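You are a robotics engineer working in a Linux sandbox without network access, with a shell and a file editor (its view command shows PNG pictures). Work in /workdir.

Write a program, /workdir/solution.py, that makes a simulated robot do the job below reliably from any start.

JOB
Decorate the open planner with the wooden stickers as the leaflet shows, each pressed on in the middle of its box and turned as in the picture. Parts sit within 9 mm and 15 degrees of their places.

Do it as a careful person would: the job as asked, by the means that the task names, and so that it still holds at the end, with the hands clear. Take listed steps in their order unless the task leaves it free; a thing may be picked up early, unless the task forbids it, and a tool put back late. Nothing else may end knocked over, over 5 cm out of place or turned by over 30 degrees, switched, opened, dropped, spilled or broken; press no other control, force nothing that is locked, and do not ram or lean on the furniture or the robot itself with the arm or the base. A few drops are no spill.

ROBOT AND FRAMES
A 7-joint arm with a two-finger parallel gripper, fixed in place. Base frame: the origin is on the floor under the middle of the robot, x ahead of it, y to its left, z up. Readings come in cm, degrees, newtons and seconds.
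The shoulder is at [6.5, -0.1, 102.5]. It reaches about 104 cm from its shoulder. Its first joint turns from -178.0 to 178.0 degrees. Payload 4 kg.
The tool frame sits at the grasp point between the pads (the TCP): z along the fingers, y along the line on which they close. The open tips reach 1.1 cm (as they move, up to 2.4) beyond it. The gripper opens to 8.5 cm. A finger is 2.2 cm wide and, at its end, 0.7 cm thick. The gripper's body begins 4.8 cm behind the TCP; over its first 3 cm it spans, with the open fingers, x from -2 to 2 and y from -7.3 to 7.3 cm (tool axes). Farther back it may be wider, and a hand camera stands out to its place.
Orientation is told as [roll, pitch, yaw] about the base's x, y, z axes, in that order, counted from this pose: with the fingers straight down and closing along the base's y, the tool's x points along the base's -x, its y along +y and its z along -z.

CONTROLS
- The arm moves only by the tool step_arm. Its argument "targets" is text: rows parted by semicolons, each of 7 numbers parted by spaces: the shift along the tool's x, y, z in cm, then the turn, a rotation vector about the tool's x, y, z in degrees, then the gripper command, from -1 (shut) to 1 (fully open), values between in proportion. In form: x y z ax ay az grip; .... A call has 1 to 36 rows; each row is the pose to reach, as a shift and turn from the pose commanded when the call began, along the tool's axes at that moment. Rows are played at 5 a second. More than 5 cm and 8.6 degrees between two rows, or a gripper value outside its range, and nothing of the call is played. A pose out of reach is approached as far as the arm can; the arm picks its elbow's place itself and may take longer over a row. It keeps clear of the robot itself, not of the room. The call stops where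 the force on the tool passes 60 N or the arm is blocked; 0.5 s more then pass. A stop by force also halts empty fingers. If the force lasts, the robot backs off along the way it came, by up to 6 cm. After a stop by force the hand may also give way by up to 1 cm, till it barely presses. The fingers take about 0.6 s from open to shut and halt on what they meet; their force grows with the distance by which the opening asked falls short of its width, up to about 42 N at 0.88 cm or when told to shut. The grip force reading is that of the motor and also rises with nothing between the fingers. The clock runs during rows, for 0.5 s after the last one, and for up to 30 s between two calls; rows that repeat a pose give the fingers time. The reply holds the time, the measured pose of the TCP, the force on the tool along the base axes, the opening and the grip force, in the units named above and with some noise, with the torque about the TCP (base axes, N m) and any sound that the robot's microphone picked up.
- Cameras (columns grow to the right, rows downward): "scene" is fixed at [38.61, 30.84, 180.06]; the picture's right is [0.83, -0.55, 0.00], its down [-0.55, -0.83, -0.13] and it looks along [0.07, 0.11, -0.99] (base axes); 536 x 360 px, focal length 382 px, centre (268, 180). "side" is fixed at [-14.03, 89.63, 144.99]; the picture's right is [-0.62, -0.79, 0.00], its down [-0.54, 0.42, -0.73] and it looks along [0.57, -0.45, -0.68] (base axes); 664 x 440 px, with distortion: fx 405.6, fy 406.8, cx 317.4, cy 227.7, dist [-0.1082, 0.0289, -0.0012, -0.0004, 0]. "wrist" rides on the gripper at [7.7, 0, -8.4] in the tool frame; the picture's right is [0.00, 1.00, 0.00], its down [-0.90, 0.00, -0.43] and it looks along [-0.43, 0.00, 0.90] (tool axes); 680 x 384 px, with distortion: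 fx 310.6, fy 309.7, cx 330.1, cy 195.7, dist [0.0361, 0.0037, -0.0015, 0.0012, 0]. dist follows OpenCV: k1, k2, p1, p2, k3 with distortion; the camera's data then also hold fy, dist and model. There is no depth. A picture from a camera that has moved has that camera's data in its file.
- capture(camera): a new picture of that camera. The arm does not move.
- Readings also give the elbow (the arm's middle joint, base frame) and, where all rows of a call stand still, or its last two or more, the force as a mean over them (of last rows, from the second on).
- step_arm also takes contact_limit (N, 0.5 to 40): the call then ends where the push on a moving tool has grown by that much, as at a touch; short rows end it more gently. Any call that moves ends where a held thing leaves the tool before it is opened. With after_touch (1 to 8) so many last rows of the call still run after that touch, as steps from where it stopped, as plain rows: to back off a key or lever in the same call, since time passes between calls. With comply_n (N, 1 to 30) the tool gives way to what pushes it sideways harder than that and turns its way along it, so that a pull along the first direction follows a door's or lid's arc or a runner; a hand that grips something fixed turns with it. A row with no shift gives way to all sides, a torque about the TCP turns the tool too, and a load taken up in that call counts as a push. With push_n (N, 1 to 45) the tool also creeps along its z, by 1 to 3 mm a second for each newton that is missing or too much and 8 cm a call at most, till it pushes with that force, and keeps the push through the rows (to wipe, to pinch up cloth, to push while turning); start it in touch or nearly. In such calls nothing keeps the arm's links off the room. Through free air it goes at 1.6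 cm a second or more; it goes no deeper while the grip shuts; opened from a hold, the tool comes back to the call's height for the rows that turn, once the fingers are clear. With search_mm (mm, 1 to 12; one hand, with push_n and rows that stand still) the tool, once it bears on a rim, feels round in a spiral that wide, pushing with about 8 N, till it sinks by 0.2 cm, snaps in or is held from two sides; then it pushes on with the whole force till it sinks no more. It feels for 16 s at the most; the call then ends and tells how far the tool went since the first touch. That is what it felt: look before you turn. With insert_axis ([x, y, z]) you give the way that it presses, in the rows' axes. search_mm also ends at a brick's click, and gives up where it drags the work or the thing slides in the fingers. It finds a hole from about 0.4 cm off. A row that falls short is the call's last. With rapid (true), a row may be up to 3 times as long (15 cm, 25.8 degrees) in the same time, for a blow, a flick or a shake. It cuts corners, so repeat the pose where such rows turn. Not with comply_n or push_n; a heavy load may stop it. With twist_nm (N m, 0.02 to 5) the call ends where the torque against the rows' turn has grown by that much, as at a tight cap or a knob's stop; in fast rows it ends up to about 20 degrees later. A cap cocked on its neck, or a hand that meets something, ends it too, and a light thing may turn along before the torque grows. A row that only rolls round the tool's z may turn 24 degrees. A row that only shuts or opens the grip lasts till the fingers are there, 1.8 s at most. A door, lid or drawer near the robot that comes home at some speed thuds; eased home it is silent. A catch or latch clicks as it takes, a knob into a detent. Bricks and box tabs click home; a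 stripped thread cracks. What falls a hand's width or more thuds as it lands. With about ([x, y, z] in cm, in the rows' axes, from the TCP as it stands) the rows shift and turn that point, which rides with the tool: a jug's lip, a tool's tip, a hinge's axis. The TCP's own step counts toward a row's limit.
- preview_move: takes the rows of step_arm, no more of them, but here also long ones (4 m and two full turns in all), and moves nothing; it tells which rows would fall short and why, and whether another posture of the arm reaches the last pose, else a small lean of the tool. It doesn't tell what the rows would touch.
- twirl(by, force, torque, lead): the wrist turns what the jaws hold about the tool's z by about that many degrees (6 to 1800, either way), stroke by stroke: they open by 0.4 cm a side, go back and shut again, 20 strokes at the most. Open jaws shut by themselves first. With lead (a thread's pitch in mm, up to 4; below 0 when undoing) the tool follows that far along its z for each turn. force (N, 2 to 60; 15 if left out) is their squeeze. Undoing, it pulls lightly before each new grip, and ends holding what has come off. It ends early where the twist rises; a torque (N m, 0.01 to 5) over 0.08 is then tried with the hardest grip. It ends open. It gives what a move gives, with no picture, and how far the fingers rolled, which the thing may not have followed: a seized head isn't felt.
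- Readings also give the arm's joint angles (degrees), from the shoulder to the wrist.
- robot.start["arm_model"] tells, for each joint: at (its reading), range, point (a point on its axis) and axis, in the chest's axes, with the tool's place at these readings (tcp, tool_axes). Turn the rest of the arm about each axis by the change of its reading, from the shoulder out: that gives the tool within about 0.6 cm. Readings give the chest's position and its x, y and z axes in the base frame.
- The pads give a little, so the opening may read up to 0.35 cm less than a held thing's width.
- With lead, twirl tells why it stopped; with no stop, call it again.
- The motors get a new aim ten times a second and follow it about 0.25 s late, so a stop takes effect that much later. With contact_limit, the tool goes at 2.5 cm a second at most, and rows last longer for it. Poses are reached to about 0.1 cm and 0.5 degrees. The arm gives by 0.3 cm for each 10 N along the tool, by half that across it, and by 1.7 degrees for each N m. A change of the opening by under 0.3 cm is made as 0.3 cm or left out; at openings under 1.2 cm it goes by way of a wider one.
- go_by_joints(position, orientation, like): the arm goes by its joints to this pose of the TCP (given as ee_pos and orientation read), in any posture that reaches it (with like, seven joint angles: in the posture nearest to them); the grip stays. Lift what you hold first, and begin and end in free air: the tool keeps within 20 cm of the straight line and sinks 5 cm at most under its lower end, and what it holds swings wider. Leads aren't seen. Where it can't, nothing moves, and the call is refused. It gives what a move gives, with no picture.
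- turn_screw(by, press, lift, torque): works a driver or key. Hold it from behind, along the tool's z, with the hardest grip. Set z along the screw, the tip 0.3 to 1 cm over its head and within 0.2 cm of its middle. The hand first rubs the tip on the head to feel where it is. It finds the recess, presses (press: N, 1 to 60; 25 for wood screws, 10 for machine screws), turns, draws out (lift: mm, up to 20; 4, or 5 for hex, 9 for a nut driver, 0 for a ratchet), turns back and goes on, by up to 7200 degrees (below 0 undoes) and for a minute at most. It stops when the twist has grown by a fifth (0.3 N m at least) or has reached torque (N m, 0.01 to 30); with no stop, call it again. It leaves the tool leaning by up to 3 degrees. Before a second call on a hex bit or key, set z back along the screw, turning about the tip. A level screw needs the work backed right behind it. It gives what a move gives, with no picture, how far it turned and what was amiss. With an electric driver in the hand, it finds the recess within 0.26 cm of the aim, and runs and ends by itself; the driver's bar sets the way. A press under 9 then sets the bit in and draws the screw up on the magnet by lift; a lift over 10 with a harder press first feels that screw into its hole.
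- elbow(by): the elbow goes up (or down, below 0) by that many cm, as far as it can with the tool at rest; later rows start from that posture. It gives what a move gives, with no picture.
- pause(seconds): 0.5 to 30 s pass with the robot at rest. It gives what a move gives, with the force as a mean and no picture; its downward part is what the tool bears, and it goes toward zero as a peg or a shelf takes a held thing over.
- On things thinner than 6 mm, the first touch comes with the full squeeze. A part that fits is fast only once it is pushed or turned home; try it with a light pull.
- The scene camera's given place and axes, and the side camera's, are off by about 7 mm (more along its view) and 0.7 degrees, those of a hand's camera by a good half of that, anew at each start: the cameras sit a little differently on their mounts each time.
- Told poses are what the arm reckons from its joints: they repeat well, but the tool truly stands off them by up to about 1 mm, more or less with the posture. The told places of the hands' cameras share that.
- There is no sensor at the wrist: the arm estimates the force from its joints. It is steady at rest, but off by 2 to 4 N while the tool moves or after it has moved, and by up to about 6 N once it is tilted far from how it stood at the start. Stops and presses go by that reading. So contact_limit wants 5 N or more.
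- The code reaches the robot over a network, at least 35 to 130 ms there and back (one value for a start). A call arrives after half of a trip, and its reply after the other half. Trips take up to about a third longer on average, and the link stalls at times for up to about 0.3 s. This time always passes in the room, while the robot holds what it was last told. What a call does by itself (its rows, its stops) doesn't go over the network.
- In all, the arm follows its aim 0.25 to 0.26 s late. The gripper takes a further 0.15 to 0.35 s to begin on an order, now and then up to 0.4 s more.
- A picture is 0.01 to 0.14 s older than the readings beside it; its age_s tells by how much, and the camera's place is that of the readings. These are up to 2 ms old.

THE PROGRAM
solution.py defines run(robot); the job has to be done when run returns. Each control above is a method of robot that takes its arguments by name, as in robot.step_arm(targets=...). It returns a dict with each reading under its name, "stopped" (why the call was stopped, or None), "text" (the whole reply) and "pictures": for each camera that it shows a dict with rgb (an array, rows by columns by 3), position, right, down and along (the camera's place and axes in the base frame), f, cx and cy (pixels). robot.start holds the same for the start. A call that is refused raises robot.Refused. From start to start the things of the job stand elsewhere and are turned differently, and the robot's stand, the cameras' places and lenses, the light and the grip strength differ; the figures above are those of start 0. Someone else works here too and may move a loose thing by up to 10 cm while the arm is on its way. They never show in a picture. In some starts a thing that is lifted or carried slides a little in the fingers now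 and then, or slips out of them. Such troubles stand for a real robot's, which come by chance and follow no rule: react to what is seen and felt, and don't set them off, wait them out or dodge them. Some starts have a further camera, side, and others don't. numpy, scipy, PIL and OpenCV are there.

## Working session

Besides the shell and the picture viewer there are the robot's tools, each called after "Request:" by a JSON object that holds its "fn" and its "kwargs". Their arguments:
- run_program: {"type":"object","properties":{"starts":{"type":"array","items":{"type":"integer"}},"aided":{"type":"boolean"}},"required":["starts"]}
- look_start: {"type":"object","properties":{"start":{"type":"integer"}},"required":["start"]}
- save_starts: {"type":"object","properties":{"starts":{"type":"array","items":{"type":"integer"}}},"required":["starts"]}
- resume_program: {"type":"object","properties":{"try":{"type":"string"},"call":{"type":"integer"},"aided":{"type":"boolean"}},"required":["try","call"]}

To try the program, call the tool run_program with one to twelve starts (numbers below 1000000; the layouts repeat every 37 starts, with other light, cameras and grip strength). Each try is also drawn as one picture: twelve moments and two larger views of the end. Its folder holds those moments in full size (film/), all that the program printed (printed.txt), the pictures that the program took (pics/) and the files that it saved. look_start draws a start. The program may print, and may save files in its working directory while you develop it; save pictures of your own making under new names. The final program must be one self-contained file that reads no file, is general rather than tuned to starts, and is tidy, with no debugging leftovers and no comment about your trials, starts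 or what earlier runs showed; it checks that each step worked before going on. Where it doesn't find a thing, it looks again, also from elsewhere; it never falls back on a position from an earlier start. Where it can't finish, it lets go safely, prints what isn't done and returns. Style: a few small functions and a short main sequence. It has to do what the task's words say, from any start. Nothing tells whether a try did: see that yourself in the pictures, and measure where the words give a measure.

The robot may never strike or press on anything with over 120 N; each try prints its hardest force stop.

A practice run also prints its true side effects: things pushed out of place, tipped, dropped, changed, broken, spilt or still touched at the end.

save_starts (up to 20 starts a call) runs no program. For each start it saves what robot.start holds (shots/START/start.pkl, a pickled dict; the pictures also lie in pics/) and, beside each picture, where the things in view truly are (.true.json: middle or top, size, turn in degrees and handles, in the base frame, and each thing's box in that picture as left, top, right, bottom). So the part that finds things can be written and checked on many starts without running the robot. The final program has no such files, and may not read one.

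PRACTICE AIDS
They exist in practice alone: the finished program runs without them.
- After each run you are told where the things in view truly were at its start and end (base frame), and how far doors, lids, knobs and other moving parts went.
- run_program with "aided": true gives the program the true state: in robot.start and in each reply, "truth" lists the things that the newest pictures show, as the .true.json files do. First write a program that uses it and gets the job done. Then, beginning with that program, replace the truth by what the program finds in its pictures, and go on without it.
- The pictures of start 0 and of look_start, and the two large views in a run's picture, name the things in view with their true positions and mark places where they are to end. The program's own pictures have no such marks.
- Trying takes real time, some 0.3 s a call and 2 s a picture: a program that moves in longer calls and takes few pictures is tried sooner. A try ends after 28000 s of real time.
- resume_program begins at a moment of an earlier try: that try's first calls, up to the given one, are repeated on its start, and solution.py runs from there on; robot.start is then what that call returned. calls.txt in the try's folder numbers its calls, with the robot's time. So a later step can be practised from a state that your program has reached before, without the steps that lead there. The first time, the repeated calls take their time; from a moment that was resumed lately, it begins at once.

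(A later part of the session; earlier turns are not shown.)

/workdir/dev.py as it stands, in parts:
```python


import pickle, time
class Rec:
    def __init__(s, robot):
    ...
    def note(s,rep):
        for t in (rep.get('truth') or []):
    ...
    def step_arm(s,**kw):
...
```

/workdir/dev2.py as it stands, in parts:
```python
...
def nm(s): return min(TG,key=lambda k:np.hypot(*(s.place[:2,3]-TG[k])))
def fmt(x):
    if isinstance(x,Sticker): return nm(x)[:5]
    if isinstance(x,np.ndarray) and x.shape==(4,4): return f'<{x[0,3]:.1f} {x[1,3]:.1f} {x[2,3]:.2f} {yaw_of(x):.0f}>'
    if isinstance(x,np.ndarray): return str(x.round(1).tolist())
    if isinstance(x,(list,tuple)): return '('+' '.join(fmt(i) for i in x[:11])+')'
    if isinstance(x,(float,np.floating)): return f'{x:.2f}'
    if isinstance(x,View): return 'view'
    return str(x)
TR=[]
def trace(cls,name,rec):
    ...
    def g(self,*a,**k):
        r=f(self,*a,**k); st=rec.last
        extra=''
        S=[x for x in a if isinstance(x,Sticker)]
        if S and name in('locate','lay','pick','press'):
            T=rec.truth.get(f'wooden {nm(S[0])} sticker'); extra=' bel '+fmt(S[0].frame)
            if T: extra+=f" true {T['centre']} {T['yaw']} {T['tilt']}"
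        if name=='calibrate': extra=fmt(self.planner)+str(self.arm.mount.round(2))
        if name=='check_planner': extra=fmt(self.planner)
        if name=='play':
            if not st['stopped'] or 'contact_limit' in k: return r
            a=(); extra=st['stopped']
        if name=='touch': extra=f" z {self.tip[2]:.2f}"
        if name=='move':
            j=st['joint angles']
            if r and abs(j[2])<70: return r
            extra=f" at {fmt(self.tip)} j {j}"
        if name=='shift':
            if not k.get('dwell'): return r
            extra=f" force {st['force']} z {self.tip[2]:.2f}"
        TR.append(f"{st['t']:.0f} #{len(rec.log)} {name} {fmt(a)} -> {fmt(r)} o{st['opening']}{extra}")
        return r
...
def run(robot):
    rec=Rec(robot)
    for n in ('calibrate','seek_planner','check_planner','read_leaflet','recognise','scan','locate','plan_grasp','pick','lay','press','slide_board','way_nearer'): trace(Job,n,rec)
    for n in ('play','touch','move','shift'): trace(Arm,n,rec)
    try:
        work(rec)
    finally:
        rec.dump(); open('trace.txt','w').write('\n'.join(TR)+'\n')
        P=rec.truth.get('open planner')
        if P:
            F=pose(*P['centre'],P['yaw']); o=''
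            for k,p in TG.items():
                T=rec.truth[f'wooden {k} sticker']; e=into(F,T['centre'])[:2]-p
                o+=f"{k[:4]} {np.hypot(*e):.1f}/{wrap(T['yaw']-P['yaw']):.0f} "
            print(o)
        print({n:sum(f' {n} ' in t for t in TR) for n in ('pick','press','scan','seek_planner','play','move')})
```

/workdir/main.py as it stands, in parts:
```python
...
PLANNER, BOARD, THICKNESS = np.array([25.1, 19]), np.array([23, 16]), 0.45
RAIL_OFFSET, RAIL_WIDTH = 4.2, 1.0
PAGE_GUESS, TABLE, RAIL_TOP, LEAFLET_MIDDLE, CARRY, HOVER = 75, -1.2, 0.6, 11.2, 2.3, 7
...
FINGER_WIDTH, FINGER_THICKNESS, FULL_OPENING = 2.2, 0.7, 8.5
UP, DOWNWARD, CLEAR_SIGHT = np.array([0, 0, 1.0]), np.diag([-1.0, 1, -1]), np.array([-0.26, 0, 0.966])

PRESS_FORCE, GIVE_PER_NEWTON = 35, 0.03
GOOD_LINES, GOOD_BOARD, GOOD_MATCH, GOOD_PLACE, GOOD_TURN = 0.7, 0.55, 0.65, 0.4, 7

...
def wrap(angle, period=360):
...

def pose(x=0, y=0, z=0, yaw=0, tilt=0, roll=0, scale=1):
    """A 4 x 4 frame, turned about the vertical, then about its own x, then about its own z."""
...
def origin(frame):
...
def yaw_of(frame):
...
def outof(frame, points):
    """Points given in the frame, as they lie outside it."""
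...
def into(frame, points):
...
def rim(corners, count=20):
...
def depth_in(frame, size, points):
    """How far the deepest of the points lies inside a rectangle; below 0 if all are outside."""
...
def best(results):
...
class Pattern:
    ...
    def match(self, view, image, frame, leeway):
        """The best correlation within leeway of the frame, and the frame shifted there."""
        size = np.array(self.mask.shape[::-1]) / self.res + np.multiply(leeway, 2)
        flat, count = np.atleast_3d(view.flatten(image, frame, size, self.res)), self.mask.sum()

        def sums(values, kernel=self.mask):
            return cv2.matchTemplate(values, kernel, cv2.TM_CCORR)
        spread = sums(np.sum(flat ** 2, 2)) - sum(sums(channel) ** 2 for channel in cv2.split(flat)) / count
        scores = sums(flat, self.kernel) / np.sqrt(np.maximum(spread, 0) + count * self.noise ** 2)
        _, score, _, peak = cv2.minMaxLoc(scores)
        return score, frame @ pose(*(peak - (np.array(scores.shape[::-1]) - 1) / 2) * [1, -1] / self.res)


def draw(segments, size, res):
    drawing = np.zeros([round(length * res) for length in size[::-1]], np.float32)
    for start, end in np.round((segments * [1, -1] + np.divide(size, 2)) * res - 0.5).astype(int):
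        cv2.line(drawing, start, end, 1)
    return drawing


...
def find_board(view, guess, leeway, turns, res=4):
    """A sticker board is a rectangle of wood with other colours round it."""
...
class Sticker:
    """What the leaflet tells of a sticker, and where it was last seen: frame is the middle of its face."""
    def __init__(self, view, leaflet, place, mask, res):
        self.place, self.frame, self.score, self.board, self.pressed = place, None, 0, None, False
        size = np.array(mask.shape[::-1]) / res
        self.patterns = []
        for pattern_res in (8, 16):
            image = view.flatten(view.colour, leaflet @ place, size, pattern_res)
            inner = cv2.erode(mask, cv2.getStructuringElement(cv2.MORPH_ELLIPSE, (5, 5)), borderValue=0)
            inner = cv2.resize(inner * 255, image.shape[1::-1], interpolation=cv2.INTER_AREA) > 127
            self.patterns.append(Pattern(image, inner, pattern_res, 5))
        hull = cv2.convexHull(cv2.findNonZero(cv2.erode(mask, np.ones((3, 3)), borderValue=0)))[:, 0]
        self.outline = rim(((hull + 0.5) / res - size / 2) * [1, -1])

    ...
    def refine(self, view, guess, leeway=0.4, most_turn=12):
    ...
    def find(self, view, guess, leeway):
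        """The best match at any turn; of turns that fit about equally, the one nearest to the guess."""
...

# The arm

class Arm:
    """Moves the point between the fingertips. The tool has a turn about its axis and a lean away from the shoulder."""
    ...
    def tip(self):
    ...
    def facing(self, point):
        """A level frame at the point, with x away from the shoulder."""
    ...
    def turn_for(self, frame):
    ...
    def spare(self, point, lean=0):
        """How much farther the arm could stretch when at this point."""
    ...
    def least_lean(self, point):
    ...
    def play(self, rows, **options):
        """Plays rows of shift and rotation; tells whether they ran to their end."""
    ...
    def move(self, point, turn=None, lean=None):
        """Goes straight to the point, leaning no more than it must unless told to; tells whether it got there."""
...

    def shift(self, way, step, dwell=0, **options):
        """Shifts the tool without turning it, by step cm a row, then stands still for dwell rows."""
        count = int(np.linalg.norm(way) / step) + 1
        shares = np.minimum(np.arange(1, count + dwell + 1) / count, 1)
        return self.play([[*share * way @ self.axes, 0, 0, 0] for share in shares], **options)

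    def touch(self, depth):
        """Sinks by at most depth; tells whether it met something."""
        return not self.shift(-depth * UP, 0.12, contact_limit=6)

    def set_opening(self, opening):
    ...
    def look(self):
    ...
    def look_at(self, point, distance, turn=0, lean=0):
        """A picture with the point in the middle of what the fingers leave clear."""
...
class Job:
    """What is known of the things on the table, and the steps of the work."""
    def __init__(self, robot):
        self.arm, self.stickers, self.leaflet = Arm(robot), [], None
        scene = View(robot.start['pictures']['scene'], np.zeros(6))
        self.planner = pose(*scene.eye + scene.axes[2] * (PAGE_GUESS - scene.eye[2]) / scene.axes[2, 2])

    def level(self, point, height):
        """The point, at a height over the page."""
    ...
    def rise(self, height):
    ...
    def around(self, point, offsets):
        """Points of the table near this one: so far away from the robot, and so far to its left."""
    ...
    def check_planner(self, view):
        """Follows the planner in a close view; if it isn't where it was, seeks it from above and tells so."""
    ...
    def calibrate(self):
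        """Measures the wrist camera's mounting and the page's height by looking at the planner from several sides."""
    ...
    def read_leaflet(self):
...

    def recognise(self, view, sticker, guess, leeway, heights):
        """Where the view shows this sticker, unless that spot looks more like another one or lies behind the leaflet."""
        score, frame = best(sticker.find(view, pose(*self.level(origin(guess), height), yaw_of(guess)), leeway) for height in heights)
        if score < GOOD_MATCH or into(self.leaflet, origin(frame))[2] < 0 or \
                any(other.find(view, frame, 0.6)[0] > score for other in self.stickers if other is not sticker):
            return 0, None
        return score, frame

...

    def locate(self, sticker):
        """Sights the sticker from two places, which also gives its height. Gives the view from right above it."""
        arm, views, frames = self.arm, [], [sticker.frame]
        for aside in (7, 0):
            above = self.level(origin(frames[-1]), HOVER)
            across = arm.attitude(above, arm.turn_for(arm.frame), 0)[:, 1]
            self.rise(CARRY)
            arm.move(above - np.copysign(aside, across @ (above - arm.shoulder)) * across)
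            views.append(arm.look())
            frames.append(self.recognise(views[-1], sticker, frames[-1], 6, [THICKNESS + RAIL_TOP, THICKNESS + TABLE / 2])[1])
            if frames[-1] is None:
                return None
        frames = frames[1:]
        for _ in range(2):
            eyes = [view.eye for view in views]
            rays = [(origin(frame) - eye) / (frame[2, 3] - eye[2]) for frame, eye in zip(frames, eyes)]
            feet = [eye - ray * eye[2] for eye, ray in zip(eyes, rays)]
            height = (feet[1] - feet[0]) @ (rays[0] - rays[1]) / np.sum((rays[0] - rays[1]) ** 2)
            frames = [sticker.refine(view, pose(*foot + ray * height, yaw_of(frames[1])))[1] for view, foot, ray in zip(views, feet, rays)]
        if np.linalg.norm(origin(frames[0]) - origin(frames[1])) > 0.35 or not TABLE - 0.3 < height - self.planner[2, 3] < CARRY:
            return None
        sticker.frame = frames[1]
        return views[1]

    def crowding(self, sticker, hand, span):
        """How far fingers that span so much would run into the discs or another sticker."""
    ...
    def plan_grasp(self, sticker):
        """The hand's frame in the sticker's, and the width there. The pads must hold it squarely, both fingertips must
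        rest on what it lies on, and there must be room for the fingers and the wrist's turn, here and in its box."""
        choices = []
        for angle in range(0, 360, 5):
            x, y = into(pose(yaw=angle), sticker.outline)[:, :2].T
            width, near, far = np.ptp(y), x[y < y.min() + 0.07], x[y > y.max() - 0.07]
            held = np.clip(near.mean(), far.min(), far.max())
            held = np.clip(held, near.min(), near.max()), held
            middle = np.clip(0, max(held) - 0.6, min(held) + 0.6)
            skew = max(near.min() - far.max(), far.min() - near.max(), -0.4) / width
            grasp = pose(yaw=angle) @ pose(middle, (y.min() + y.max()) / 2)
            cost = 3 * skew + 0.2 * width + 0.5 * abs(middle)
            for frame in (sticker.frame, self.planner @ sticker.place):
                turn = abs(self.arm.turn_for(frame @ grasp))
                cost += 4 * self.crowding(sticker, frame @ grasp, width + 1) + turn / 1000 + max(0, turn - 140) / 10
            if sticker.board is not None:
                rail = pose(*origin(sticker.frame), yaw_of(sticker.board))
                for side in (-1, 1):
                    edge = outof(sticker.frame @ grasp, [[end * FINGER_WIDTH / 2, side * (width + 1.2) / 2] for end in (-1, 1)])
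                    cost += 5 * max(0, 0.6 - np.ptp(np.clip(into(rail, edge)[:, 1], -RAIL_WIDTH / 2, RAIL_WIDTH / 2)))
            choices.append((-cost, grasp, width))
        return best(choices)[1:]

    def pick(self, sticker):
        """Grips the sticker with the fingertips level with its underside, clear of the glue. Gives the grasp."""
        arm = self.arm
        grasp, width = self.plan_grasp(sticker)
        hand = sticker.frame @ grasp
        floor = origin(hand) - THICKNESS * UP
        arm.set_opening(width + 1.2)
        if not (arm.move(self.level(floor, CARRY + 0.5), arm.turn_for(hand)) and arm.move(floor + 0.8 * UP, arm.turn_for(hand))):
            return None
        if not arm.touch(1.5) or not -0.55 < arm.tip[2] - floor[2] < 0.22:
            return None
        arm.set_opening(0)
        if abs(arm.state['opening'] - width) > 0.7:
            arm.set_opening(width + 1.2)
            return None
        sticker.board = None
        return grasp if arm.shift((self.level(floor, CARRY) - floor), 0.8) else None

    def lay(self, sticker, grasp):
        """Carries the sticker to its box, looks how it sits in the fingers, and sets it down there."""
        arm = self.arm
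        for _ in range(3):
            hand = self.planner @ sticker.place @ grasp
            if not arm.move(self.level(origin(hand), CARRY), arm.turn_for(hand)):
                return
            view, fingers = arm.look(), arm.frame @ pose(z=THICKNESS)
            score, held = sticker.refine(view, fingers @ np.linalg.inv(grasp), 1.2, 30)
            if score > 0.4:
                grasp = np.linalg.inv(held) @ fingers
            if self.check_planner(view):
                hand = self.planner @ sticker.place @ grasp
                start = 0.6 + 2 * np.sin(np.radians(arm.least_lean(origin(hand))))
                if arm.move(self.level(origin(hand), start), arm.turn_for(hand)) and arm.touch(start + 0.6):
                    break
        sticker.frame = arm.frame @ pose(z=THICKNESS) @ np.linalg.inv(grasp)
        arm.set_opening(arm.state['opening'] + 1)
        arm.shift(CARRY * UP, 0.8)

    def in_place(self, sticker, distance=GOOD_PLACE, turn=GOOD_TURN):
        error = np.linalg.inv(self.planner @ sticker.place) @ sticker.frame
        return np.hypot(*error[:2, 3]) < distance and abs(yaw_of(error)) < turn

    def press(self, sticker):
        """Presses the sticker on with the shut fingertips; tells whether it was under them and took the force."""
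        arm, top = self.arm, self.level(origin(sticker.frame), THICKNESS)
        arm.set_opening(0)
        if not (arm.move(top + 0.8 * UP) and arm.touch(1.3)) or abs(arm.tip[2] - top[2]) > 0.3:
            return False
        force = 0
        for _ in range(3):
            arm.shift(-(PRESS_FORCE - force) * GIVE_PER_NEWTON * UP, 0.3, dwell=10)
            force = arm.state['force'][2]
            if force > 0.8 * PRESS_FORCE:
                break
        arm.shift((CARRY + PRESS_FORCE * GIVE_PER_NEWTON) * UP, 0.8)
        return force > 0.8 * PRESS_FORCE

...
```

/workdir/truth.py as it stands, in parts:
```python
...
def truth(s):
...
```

```bash
cd /workdir && python3 - <<'EOF'
s=open('main.py').read()
def rep(a,b,new):
    global s
    i=s.index(a); j=s.index(b,i) if b else len(s)
    s=s[:i]+new+s[j:]
rep("        _, score, _, peak = cv2.minMaxLoc(scores)","def draw(",'''        _, score, _, (column, row) = cv2.minMaxLoc(scores)
        return score, frame @ pose(crest(scores[row], column) / self.res, -crest(scores[:, column], row) / self.res)


def crest(values, peak):
    """Where the values peak, between their samples, counted from the middle one."""
    before, top, after = np.pad(values, 1, 'reflect')[peak:peak + 3]
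    return peak + (after - before) / (4 * top - 2 * before - 2 * after + 1e-6) - (len(values) - 1) / 2


''')
s=s.replace("self.place, self.frame, self.score, self.board, self.pressed = place, None, 0, None, False","self.place, self.frame, self.pressed = place, None, False")
s=s.replace("PRESS_FORCE, GIVE_PER_NEWTON = 35, 0.03","PRESS_FORCE = 35")
s=s.replace("0.7, 0.55, 0.65, 0.4, 7","0.7, 0.55, 0.7, 0.4, 7")
s=s.replace("        self.arm, self.stickers, self.leaflet = Arm(robot), [], None\n","        self.arm, self.stickers, self.boards, self.leaflet = Arm(robot), [], [], None\n")
rep("    def shift(self","    def touch",'''    def shift(self, way, step, **options):
        """Shifts the tool without turning it, by step cm a row."""
        shares = np.linspace(0, 1, int(np.linalg.norm(way) / step) + 2)[1:]
        return self.play([[*share * way @ self.axes, 0, 0, 0] for share in shares], **options)

''')
s=s.replace("# The arm\n",'''class Board:
    """A sticker board: where it was last seen, and how far the robot has slid it."""

    def __init__(self, frame):
        self.frame, self.slid = frame, np.zeros(3)


# The arm
''')
rep("    def recognise(","    def locate(",'''    def recognise(self, view, sticker, guess, leeway):
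        """Where the view shows this sticker, unless that spot looks more like another one or lies behind the leaflet."""
        score, frame = best(sticker.find(view, pose(*self.level(origin(guess), height + THICKNESS), yaw_of(guess)), leeway)
                            for height in (RAIL_TOP, TABLE / 2))
        if score < GOOD_MATCH or into(self.leaflet, origin(frame))[2] < 0:
            return None
        return None if any(other.find(view, frame, 0.6)[0] > score for other in self.stickers if other is not sticker) else frame

    def board_at(self, point):
        return next((board for board in self.boards if depth_in(board.frame, BOARD, point) > 0), None)

    def see_board(self, point):
        """Looks for a board near the point, then at it from close by. Gives the last view and the board, if any."""
        self.rise(HOVER)
        self.arm.set_opening(FULL_OPENING)
        view = self.arm.look_at(self.level(point, 0), 40, lean=10)
        score, frame = find_board(view, self.arm.facing(self.level(point, RAIL_TOP - 1)), 16, range(-180, 0, 3))
        if score < GOOD_BOARD - 0.1:
            return view, None
        close = self.arm.look_at(origin(frame), 27, wrap(self.arm.turn_for(frame) + 90, 180))
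        score, frame = find_board(close, frame, 6, np.arange(-15, 16, 1.5))
        if score < GOOD_BOARD:
            return view, None
        board = next((board for board in self.boards if np.linalg.norm(origin(board.frame) - origin(frame)) < 14), None)
        if board is None:
            self.boards.append(board := Board(frame))
        board.frame = frame
        return close, board

    def search(self, wanted):
        """Scans the table, first where they were last seen, till the wanted stickers are found; tells whether they are."""
        points = [origin(sticker.frame) for sticker in wanted if sticker.frame is not None]
        points += [*self.around(origin(self.planner), ((-4, -29), (-4, 29), (0, 0), (-14, -42), (-14, 42), (8, -24), (8, 24), (-15, 0)))]
        missing = set(wanted)
        for point in points:
            view, board = self.see_board(point)
            middle = self.arm.facing(point) @ pose(yaw=-90) if board is None else board.frame
            for sticker in (sticker for sticker in self.stickers if sticker in missing or not sticker.pressed):
                guess = pose(*origin(middle), yaw_of(middle if sticker.frame is None else sticker.frame))
                frame = self.recognise(view, sticker, guess, 16)
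                if frame is not None:
                    sticker.frame = frame
                    missing.discard(sticker)
            if not missing:
                break
        return not missing

''')
s=s.replace("frames[-1], 6, [THICKNESS + RAIL_TOP, THICKNESS + TABLE / 2])[1])","frames[-1], 2.5))")
s=s.replace("            if sticker.board is not None:\n                rail = pose(*origin(sticker.frame), yaw_of(sticker.board))","            if board is not None:\n                rail = pose(*origin(sticker.frame), yaw_of(board.frame))")
s=s.replace("        choices = []\n        for angle in range(0, 360, 5):","        choices, board = [], self.board_at(origin(sticker.frame))\n        for angle in range(0, 360, 5):")
s=s.replace("        sticker.board = None\n","")
rep("    def lay(","    def in_place",'''    def lay(self, sticker, grasp):
        """Carries the sticker to its box, looks how it sits in the fingers, and sets it down there."""
        arm = self.arm
        for _ in range(3):
            hand = self.planner @ sticker.place @ grasp
            arm.move(self.level(origin(hand), CARRY), arm.turn_for(hand))
            if arm.state['opening'] < 1:
                break
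            view, fingers = arm.look(), arm.frame @ pose(z=THICKNESS)
            score, held = sticker.find(view, fingers @ np.linalg.inv(grasp), 1.2)
            if score > 0.4:
                grasp = np.linalg.inv(held) @ fingers
            if self.check_planner(view):
                hand = self.planner @ sticker.place @ grasp
                start = 0.6 + 2 * np.sin(np.radians(arm.least_lean(origin(hand))))
                if arm.move(self.level(origin(hand), start), arm.turn_for(hand)) and arm.touch(start + 0.6):
                    break
        sticker.frame = pose(*arm.tip, yaw_of(arm.frame)) @ np.linalg.inv(grasp)
        if arm.state['opening'] > 1:
            arm.set_opening(arm.state['opening'] + 1)
        arm.shift(CARRY * UP, 0.8)

''')
rep("        force = 0\n        for _ in range(3):",None,'''        arm.play(np.zeros((14, 6)), push_n=PRESS_FORCE, insert_axis=(-UP @ arm.axes).tolist(), **EXTRA)
        force = arm.state['force'][2]
        arm.shift(HOVER * UP, 1)
        return force > 0.8 * PRESS_FORCE

    def slide(self, board, way):
        """Takes the board by a free stretch of rail and slides it, with the stickers on it."""
        arm = self.arm
        spots = [board.frame @ pose(x, y) for x in np.arange(-8, 8.1, 0.5) for y in (-RAIL_OFFSET, RAIL_OFFSET)]
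        spot = max(spots, key=lambda spot: min(arm.spare(origin(spot)), arm.spare(origin(spot) + way), 1)
                   - 20 * self.crowding(None, spot, 4) - 0.05 * np.linalg.norm(origin(spot) - origin(board.frame)))
        grip, turn = self.level(origin(spot), RAIL_TOP - 0.5), wrap(arm.turn_for(spot), 180)
        lean = max(arm.least_lean(grip), arm.least_lean(grip + way))
        arm.set_opening(RAIL_WIDTH + 2.6)
        if arm.move(self.level(grip, CARRY + 1), turn) and arm.move(grip + 1.2 * UP, turn, lean) and not arm.touch(1.2):
            arm.set_opening(0)
            start = arm.tip
            if abs(arm.state['opening'] - RAIL_WIDTH) < 0.5:
                arm.shift(way, 0.8)
            slid = pose(*(arm.tip - start)[:2])
            for sticker in self.stickers:
                if sticker.frame is not None and self.board_at(origin(sticker.frame)) is board:
                    sticker.frame = slid @ sticker.frame
            board.frame, board.slid = slid @ board.frame, board.slid + origin(slid)
            arm.set_opening(RAIL_WIDTH + 1.5)
        arm.shift(CARRY * UP, 1)

    def draw_nearer(self, board):
        """Slides the board the shortest way that brings its stickers within upright reach and keeps it off the planner."""
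        if self.see_board(origin(board.frame))[1] is not board:
            return
        riders = [origin(s.frame) for s in self.stickers if s.frame is not None and self.board_at(origin(s.frame)) is board]
        edge = outof(board.frame, rim(np.array([[1, 1], [1, -1], [-1, -1], [-1, 1]]) * (BOARD + [1, 0]) / 2))
        outward = self.arm.facing(origin(board.frame))
        for length in np.arange(1, 14, 0.5):
            for angle in sorted(range(-70, 71, 5), key=abs):
                way = -length * (outward @ pose(yaw=angle))[:3, 0]
                if (all(self.arm.spare(point + way) > 0.8 for point in riders)
                        and all(depth_in(self.planner, PLANNER, edge + way * share) < -0.5 for share in (0.5, 1))):
                    return self.slide(board, way)

    def put_back(self, board):
        for _ in range(3):
            if np.linalg.norm(board.slid) > 1.5 and self.see_board(origin(board.frame))[1] is board:
                self.slide(board, -board.slid)

    def apply(self, sticker):
        """Looks, and does the next thing that the sticker needs, till it is pressed on."""
        for _ in range(10):
            view = None if sticker.frame is None else self.locate(sticker)
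            if view is None:
                if not self.search([sticker]):
                    return
                continue
            board = self.board_at(origin(sticker.frame))
            if board is None and depth_in(self.planner, PLANNER, origin(sticker.frame)) > 0 and not self.check_planner(view):
                continue
            if self.in_place(sticker):
                sticker.pressed = self.press(sticker)
                if sticker.pressed:
                    return
            elif board is not None and self.arm.spare(origin(sticker.frame)) < 0:
                self.draw_nearer(board)
            elif (grasp := self.pick(sticker)) is not None:
                self.lay(sticker, grasp)


EXTRA = {}


def work(robot):
    job = Job(robot)
    job.calibrate()
    job.read_leaflet()
    job.search(job.stickers)
    for sticker in job.stickers:
        job.apply(sticker)
    for board in job.boards:
        job.put_back(board)
    job.rise(HOVER)
    job.arm.set_opening(FULL_OPENING)
    job.arm.look_at(origin(job.planner), 32, lean=15)
    return job
''')
open('main.py','w').write(s)
d=open('dev2.py').read()
d=d.replace("'recognise','scan','locate'","'search','see_board','locate'").replace("'slide_board','way_nearer'","'slide','draw_nearer'").replace("('play','touch','move','shift')","('play','touch','move')")
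d=d.replace("""            if not st['stopped'] or 'contact_limit' in k: return r
            a=(); extra=st['stopped']""","""            if 'push_n' in k: a=(); name_='push'; extra=f" force {st['force']} at {self.tip.round(2)} {st['stopped']}"; TR.append(f"{st['t']:.0f} push"+extra); return r
            if not st['stopped'] or 'contact_limit' in k: return r
            a=(); extra=st['stopped']""")
d=d.replace("    if isinstance(x,View): return 'view'","    if isinstance(x,View): return 'view'\n    if isinstance(x,Board): return 'B'+fmt(x.frame)")
d=d.replace("('pick','press','scan','seek_planner','play','move')","('pick','press','search','seek_planner','slide','play','move')")
d=d.replace("    try:\n        work(rec)","""    import builtins
    of=Sticker.find; SC=[]
    def recog(self,view,sticker,guess,leeway,f=Job.recognise):
        r=f(self,view,sticker,guess,leeway)
        if r is not None:
            T=rec.truth.get(f'wooden {nm(sticker)} sticker'); sc=sticker.refine(view,r)[0]
            if T and np.hypot(*(r[:2,3]-T['centre'][:2]))>2: TR.append(f'FALSE {nm(sticker)} {sc:.2f} #{len(rec.log)-1} {fmt(r)}')
            elif sc<0.8: TR.append(f'WEAK {nm(sticker)} {sc:.2f} #{len(rec.log)-1} {fmt(r)}')
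        return r
    Job.recognise=recog
    try:
        job=work(rec); after(job,rec)""")
d=d.replace("        print({n:","        print({n:").replace("'play','move')})","'play','move')},sum('FALSE' in t for t in TR),sum('WEAK' in t for t in TR))")
d+='''
def after(job,rec): pass
'''
open('dev2.py','w').write(d)
EOF
cat main.py dev.py dev2.py > solution.py; cat >> solution.py <<'EOF'
_press=Job.press; N=[0]
def press2(self,s):
    N[0]+=1; EXTRA.clear()
    if N[0]%2: EXTRA['comply_n']=3
    return _press(self,s)
Job.press=press2
EOF
python3 -c "import solution"
```

```text
(no output)
```

Request:
{"fn": "run_program", "kwargs": {"starts": [26], "aided": true}}

```text
start 26: the program ran to its end; ended at 665 s after 353 calls; force stops 0; side effects: none; picture: runs/014_start26/film.png
truly, at the start (base frame, cm): open planner middle [38.5, 39.6, 75.2], turned 167.0 degrees; wooden robin sticker middle [2.9, 59.1, 76.0], turned -34.0 degrees; wooden mint flower sticker middle [8.6, 54.1, 76.0], turned -50.0 degrees; wooden fir tree sticker middle [14.5, 49.3, 76.0], turned -37.0 degrees; wooden orange flower sticker middle [8.6, 65.4, 76.0], turned -46.0 degrees; wooden holly sticker middle [14.0, 60.2, 76.0], turned -31.0 degrees; wooden llama sticker middle [19.9, 55.5, 76.0], turned -44.0 degrees; wooden leaf sticker middle [45.8, 16.0, 76.0], turned -36.0 degrees; wooden wrap presents sticker middle [51.2, 10.9, 76.0], turned -52.0 degrees; wooden lilac flower sticker middle [56.7, 5.7, 76.0], turned -39.0 degrees; wooden star sticker middle [51.6, 22.2, 76.0], turned -48.0 degrees; wooden amber flower sticker middle [56.9, 17.0, 76.0], turned -33.0 degrees; short sticker board middle [54.1, 13.9, 74.9], turned -43.0 degrees; sticker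 leaflet middle [58.0, 58.6, 87.3], turned -46.0 degrees
truly, at the end (base frame, cm): open planner middle [38.6, 39.7, 75.2], turned 167.0 degrees; wooden robin sticker middle [34.6, 39.1, 75.4], turned 168.0 degrees; wooden mint flower sticker middle [42.6, 39.4, 75.4], turned 167.0 degrees; wooden fir tree sticker middle [36.1, 46.7, 75.4], turned 167.0 degrees; wooden orange flower sticker middle [43.7, 44.4, 75.4], turned 167.0 degrees; wooden holly sticker middle [33.5, 35.5, 75.4], turned 167.0 degrees; wooden llama sticker middle [48.5, 43.3, 75.4], turned 168.0 degrees; wooden leaf sticker middle [31.1, 47.8, 75.4], turned 165.0 degrees; wooden wrap presents sticker middle [30.3, 43.8, 75.4], turned 167.0 degrees; wooden lilac flower sticker middle [47.3, 38.2, 75.4], turned 168.0 degrees; wooden star sticker middle [28.7, 36.6, 75.4], turned 24.0 degrees; wooden amber flower sticker middle [41.4, 34.6, 75.4], turned 167.0 degrees; sticker leaflet middle [58.0, 58.6, 87.3], turned -46.0 degrees; short sticker board middle [53.9, 14.0, 74.9], turned -43.0 degrees; long sticker board middle [11.2, 57.5, 74.9], turned -41.0 degrees
ambe 0.0/0 lila 0.1/1 mint 0.1/0 llam 0.2/1 oran 0.2/0 holl 0.1/0 star 0.3/-143 robi 0.1/1 wrap 0.4/0 fir  0.1/0 leaf 0.4/-2 
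{'pick': 14, 'press': 11, 'search': 1, 'seek_planner': 1, 'slide': 0, 'play': 1, 'move': 2} 0 0
```

```bash
cd /workdir && grep -E " push " runs/014_start26/trace.txt | cut -c1-150; grep -B7 -A22 -E " (play) " runs/014_start26/trace.txt | cut -c1-170; grep -E " move |pick .* None" runs/014_start26/trace.txt | cut -c1-170; grep "(star" runs/014_start26/trace.txt | cut -c1-150
```

```text
133 push force [-0.9, -2.1, 35.0] at [31.2  47.96 75.67] None
178 push force [-7.5, -12.0, 34.6] at [36.02 46.6  75.68] None
224 push force [-2.0, -3.3, 35.2] at [43.65 44.31 75.66] None
267 push force [-10.0, -10.8, 35.1] at [48.42 43.23 75.67] None
313 push force [-0.7, -3.2, 34.8] at [30.37 44.19 75.67] None
362 push force [-9.2, -10.4, 35.3] at [47.28 38.22 75.67] None
408 push force [-2.2, -3.4, 34.7] at [42.65 39.45 75.67] None
460 push force [-6.5, -9.5, 34.8] at [34.57 39.12 75.65] None
506 push force [-1.9, -2.7, 35.0] at [41.39 34.58 75.68] None
550 push force [-6.4, -10.1, 35.0] at [33.51 35.5  75.66] None
657 push force [-1.6, -2.8, 33.6] at [28.66 36.54 75.67] None
547 #61 touch (1.30) -> True o0.0 z 75.73
550 push force [-6.4, -10.1, 35.0] at [33.51 35.5  75.66] None
553 #61 press (holly) -> True o0.0 bel <33.5 35.6 75.69 167> true [33.4, 35.5, 75.4] 167.0 0
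558 #63 locate (star) -> view o0.0 bel <51.5 22.3 76.16 -49> true [51.6, 22.2, 76.0] -49.0 0
558 #63 plan_grasp (star) -> (<0.1 0.0 0.00 -70> 2.67) o0.0
567 #63 touch (1.50) -> True o3.88 z 75.74
570 #63 pick (star) -> <0.1 0.0 0.00 -70> o2.74 bel <51.5 22.3 76.16 -49> true [51.5, 22.3, 77.7] -48.0 0
573 #63 play () -> False o0.0stopped in row 12: the held thing left the tool; the commanded pose is now the measured one
573 #63 move ([28.5, 36.3, 77.5] -141.28) -> False o0.0 at [42.6, 27.8, 77.6] j [40.7, 38.4, 5.5, 103.0, -5.7, 38.6, -28.8]
574 #63 lay (star <0.1 0.0 0.00 -70>) -> None o0.0 bel <42.6 27.9 77.60 -107> true [42.8, 26.5, 74.2] -100.0 0
577 #65 locate (star) -> view o0.0 bel <42.5 26.5 74.42 115> true [42.8, 26.5, 74.2] -100.0 0
577 #65 plan_grasp (star) -> (<-0.1 0.0 0.00 70> 2.67) o0.0
584 #65 touch (1.50) -> True o3.88 z 74.19
584 #65 pick (star) -> None o3.88 bel <42.5 26.5 74.42 115> true [42.8, 26.5, 74.2] -100.0 0
588 #67 locate (star) -> view o3.88 bel <42.5 26.5 74.45 116> true [42.8, 26.5, 74.2] -100.0 0
588 #67 plan_grasp (star) -> (<-0.1 0.0 0.00 70> 2.67) o3.88
595 #67 touch (1.50) -> True o3.88 z 74.18
598 #67 pick (star) -> <-0.1 0.0 0.00 70> o2.74 bel <42.5 26.5 74.45 116> true [42.7, 26.5, 77.7] -101.0 1
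600 #68 check_planner (view) -> True o2.74<38.5 39.7 75.23 167>
607 #68 touch (1.20) -> True o2.74 z 75.42
610 #68 lay (star <-0.1 0.0 0.00 70>) -> None o3.76 bel <28.6 36.3 75.42 167> true [28.7, 36.5, 75.4] 95.0 0
613 #70 locate (star) -> view o3.76 bel <28.8 36.7 75.43 23> true [28.7, 36.5, 75.4] 95.0 0
613 #70 check_planner (view) -> True o3.76<38.5 39.8 75.23 167>
613 #70 plan_grasp (star) -> (<-0.0 -0.0 0.00 180> 2.65) o3.76
624 #70 touch (1.50) -> True o3.76 z 75.18
627 #70 pick (star) -> <-0.0 -0.0 0.00 180> o2.7 bel <28.8 36.7 75.43 23> true [28.7, 36.5, 77.9] 95.0 0
632 #71 check_planner (view) -> True o2.7<38.6 39.7 75.23 167>
641 #71 touch (1.20) -> True o2.7 z 75.26
644 #71 lay (star <-0.0 -0.0 0.00 180>) -> None o3.69 bel <28.7 36.3 75.26 167> true [28.7, 36.6, 75.4] 24.0 0
647 #73 locate (star) -> view o3.69 bel <28.6 36.5 75.62 168> true [28.7, 36.6, 75.4] 24.0 0
24 #4 move ([30.1, 29.4, 91.3] 0 42) -> False o8.51 at [30.8, 30.3, 91.4] j [26.2, 4.3, -25.5, 144.9, -17.0, -7.2, 17.0]
573 #63 move ([28.5, 36.3, 77.5] -141.28) -> False o0.0 at [42.6, 27.8, 77.6] j [40.7, 38.4, 5.5, 103.0, -5.7, 38.6, -28.8]
584 #65 pick (star) -> None o3.88 bel <42.5 26.5 74.42 115> true [42.8, 26.5, 74.2] -100.0 0
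558 #63 locate (star) -> view o0.0 bel <51.5 22.3 76.16 -49> true [51.6, 22.2, 76.0] -49.0 0
558 #63 plan_grasp (star) -> (<0.1 0.0 0.00 -70> 2.67) o0.0
570 #63 pick (star) -> <0.1 0.0 0.00 -70> o2.74 bel <51.5 22.3 76.16 -49> true [51.5, 22.3, 77.7] -48.0 0
574 #63 lay (star <0.1 0.0 0.00 -70>) -> None o0.0 bel <42.6 27.9 77.60 -107> true [42.8, 26.5, 74.2] -100.0 0
577 #65 locate (star) -> view o0.0 bel <42.5 26.5 74.42 115> true [42.8, 26.5, 74.2] -100.0 0
577 #65 plan_grasp (star) -> (<-0.1 0.0 0.00 70> 2.67) o0.0
584 #65 pick (star) -> None o3.88 bel <42.5 26.5 74.42 115> true [42.8, 26.5, 74.2] -100.0 0
588 #67 locate (star) -> view o3.88 bel <42.5 26.5 74.45 116> true [42.8, 26.5, 74.2] -100.0 0
588 #67 plan_grasp (star) -> (<-0.1 0.0 0.00 70> 2.67) o3.88
598 #67 pick (star) -> <-0.1 0.0 0.00 70> o2.74 bel <42.5 26.5 74.45 116> true [42.7, 26.5, 77.7] -101.0 1
610 #68 lay (star <-0.1 0.0 0.00 70>) -> None o3.76 bel <28.6 36.3 75.42 167> true [28.7, 36.5, 75.4] 95.0 0
613 #70 locate (star) -> view o3.76 bel <28.8 36.7 75.43 23> true [28.7, 36.5, 75.4] 95.0 0
613 #70 plan_grasp (star) -> (<-0.0 -0.0 0.00 180> 2.65) o3.76
627 #70 pick (star) -> <-0.0 -0.0 0.00 180> o2.7 bel <28.8 36.7 75.43 23> true [28.7, 36.5, 77.9] 95.0 0
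644 #71 lay (star <-0.0 -0.0 0.00 180>) -> None o3.69 bel <28.7 36.3 75.26 167> true [28.7, 36.6, 75.4] 24.0 0
647 #73 locate (star) -> view o3.69 bel <28.6 36.5 75.62 168> true [28.7, 36.6, 75.4] 24.0 0
659 #73 press (star) -> True o0.0 bel <28.6 36.5 75.62 168> true [28.7, 36.6, 75.4] 24.0 0
```

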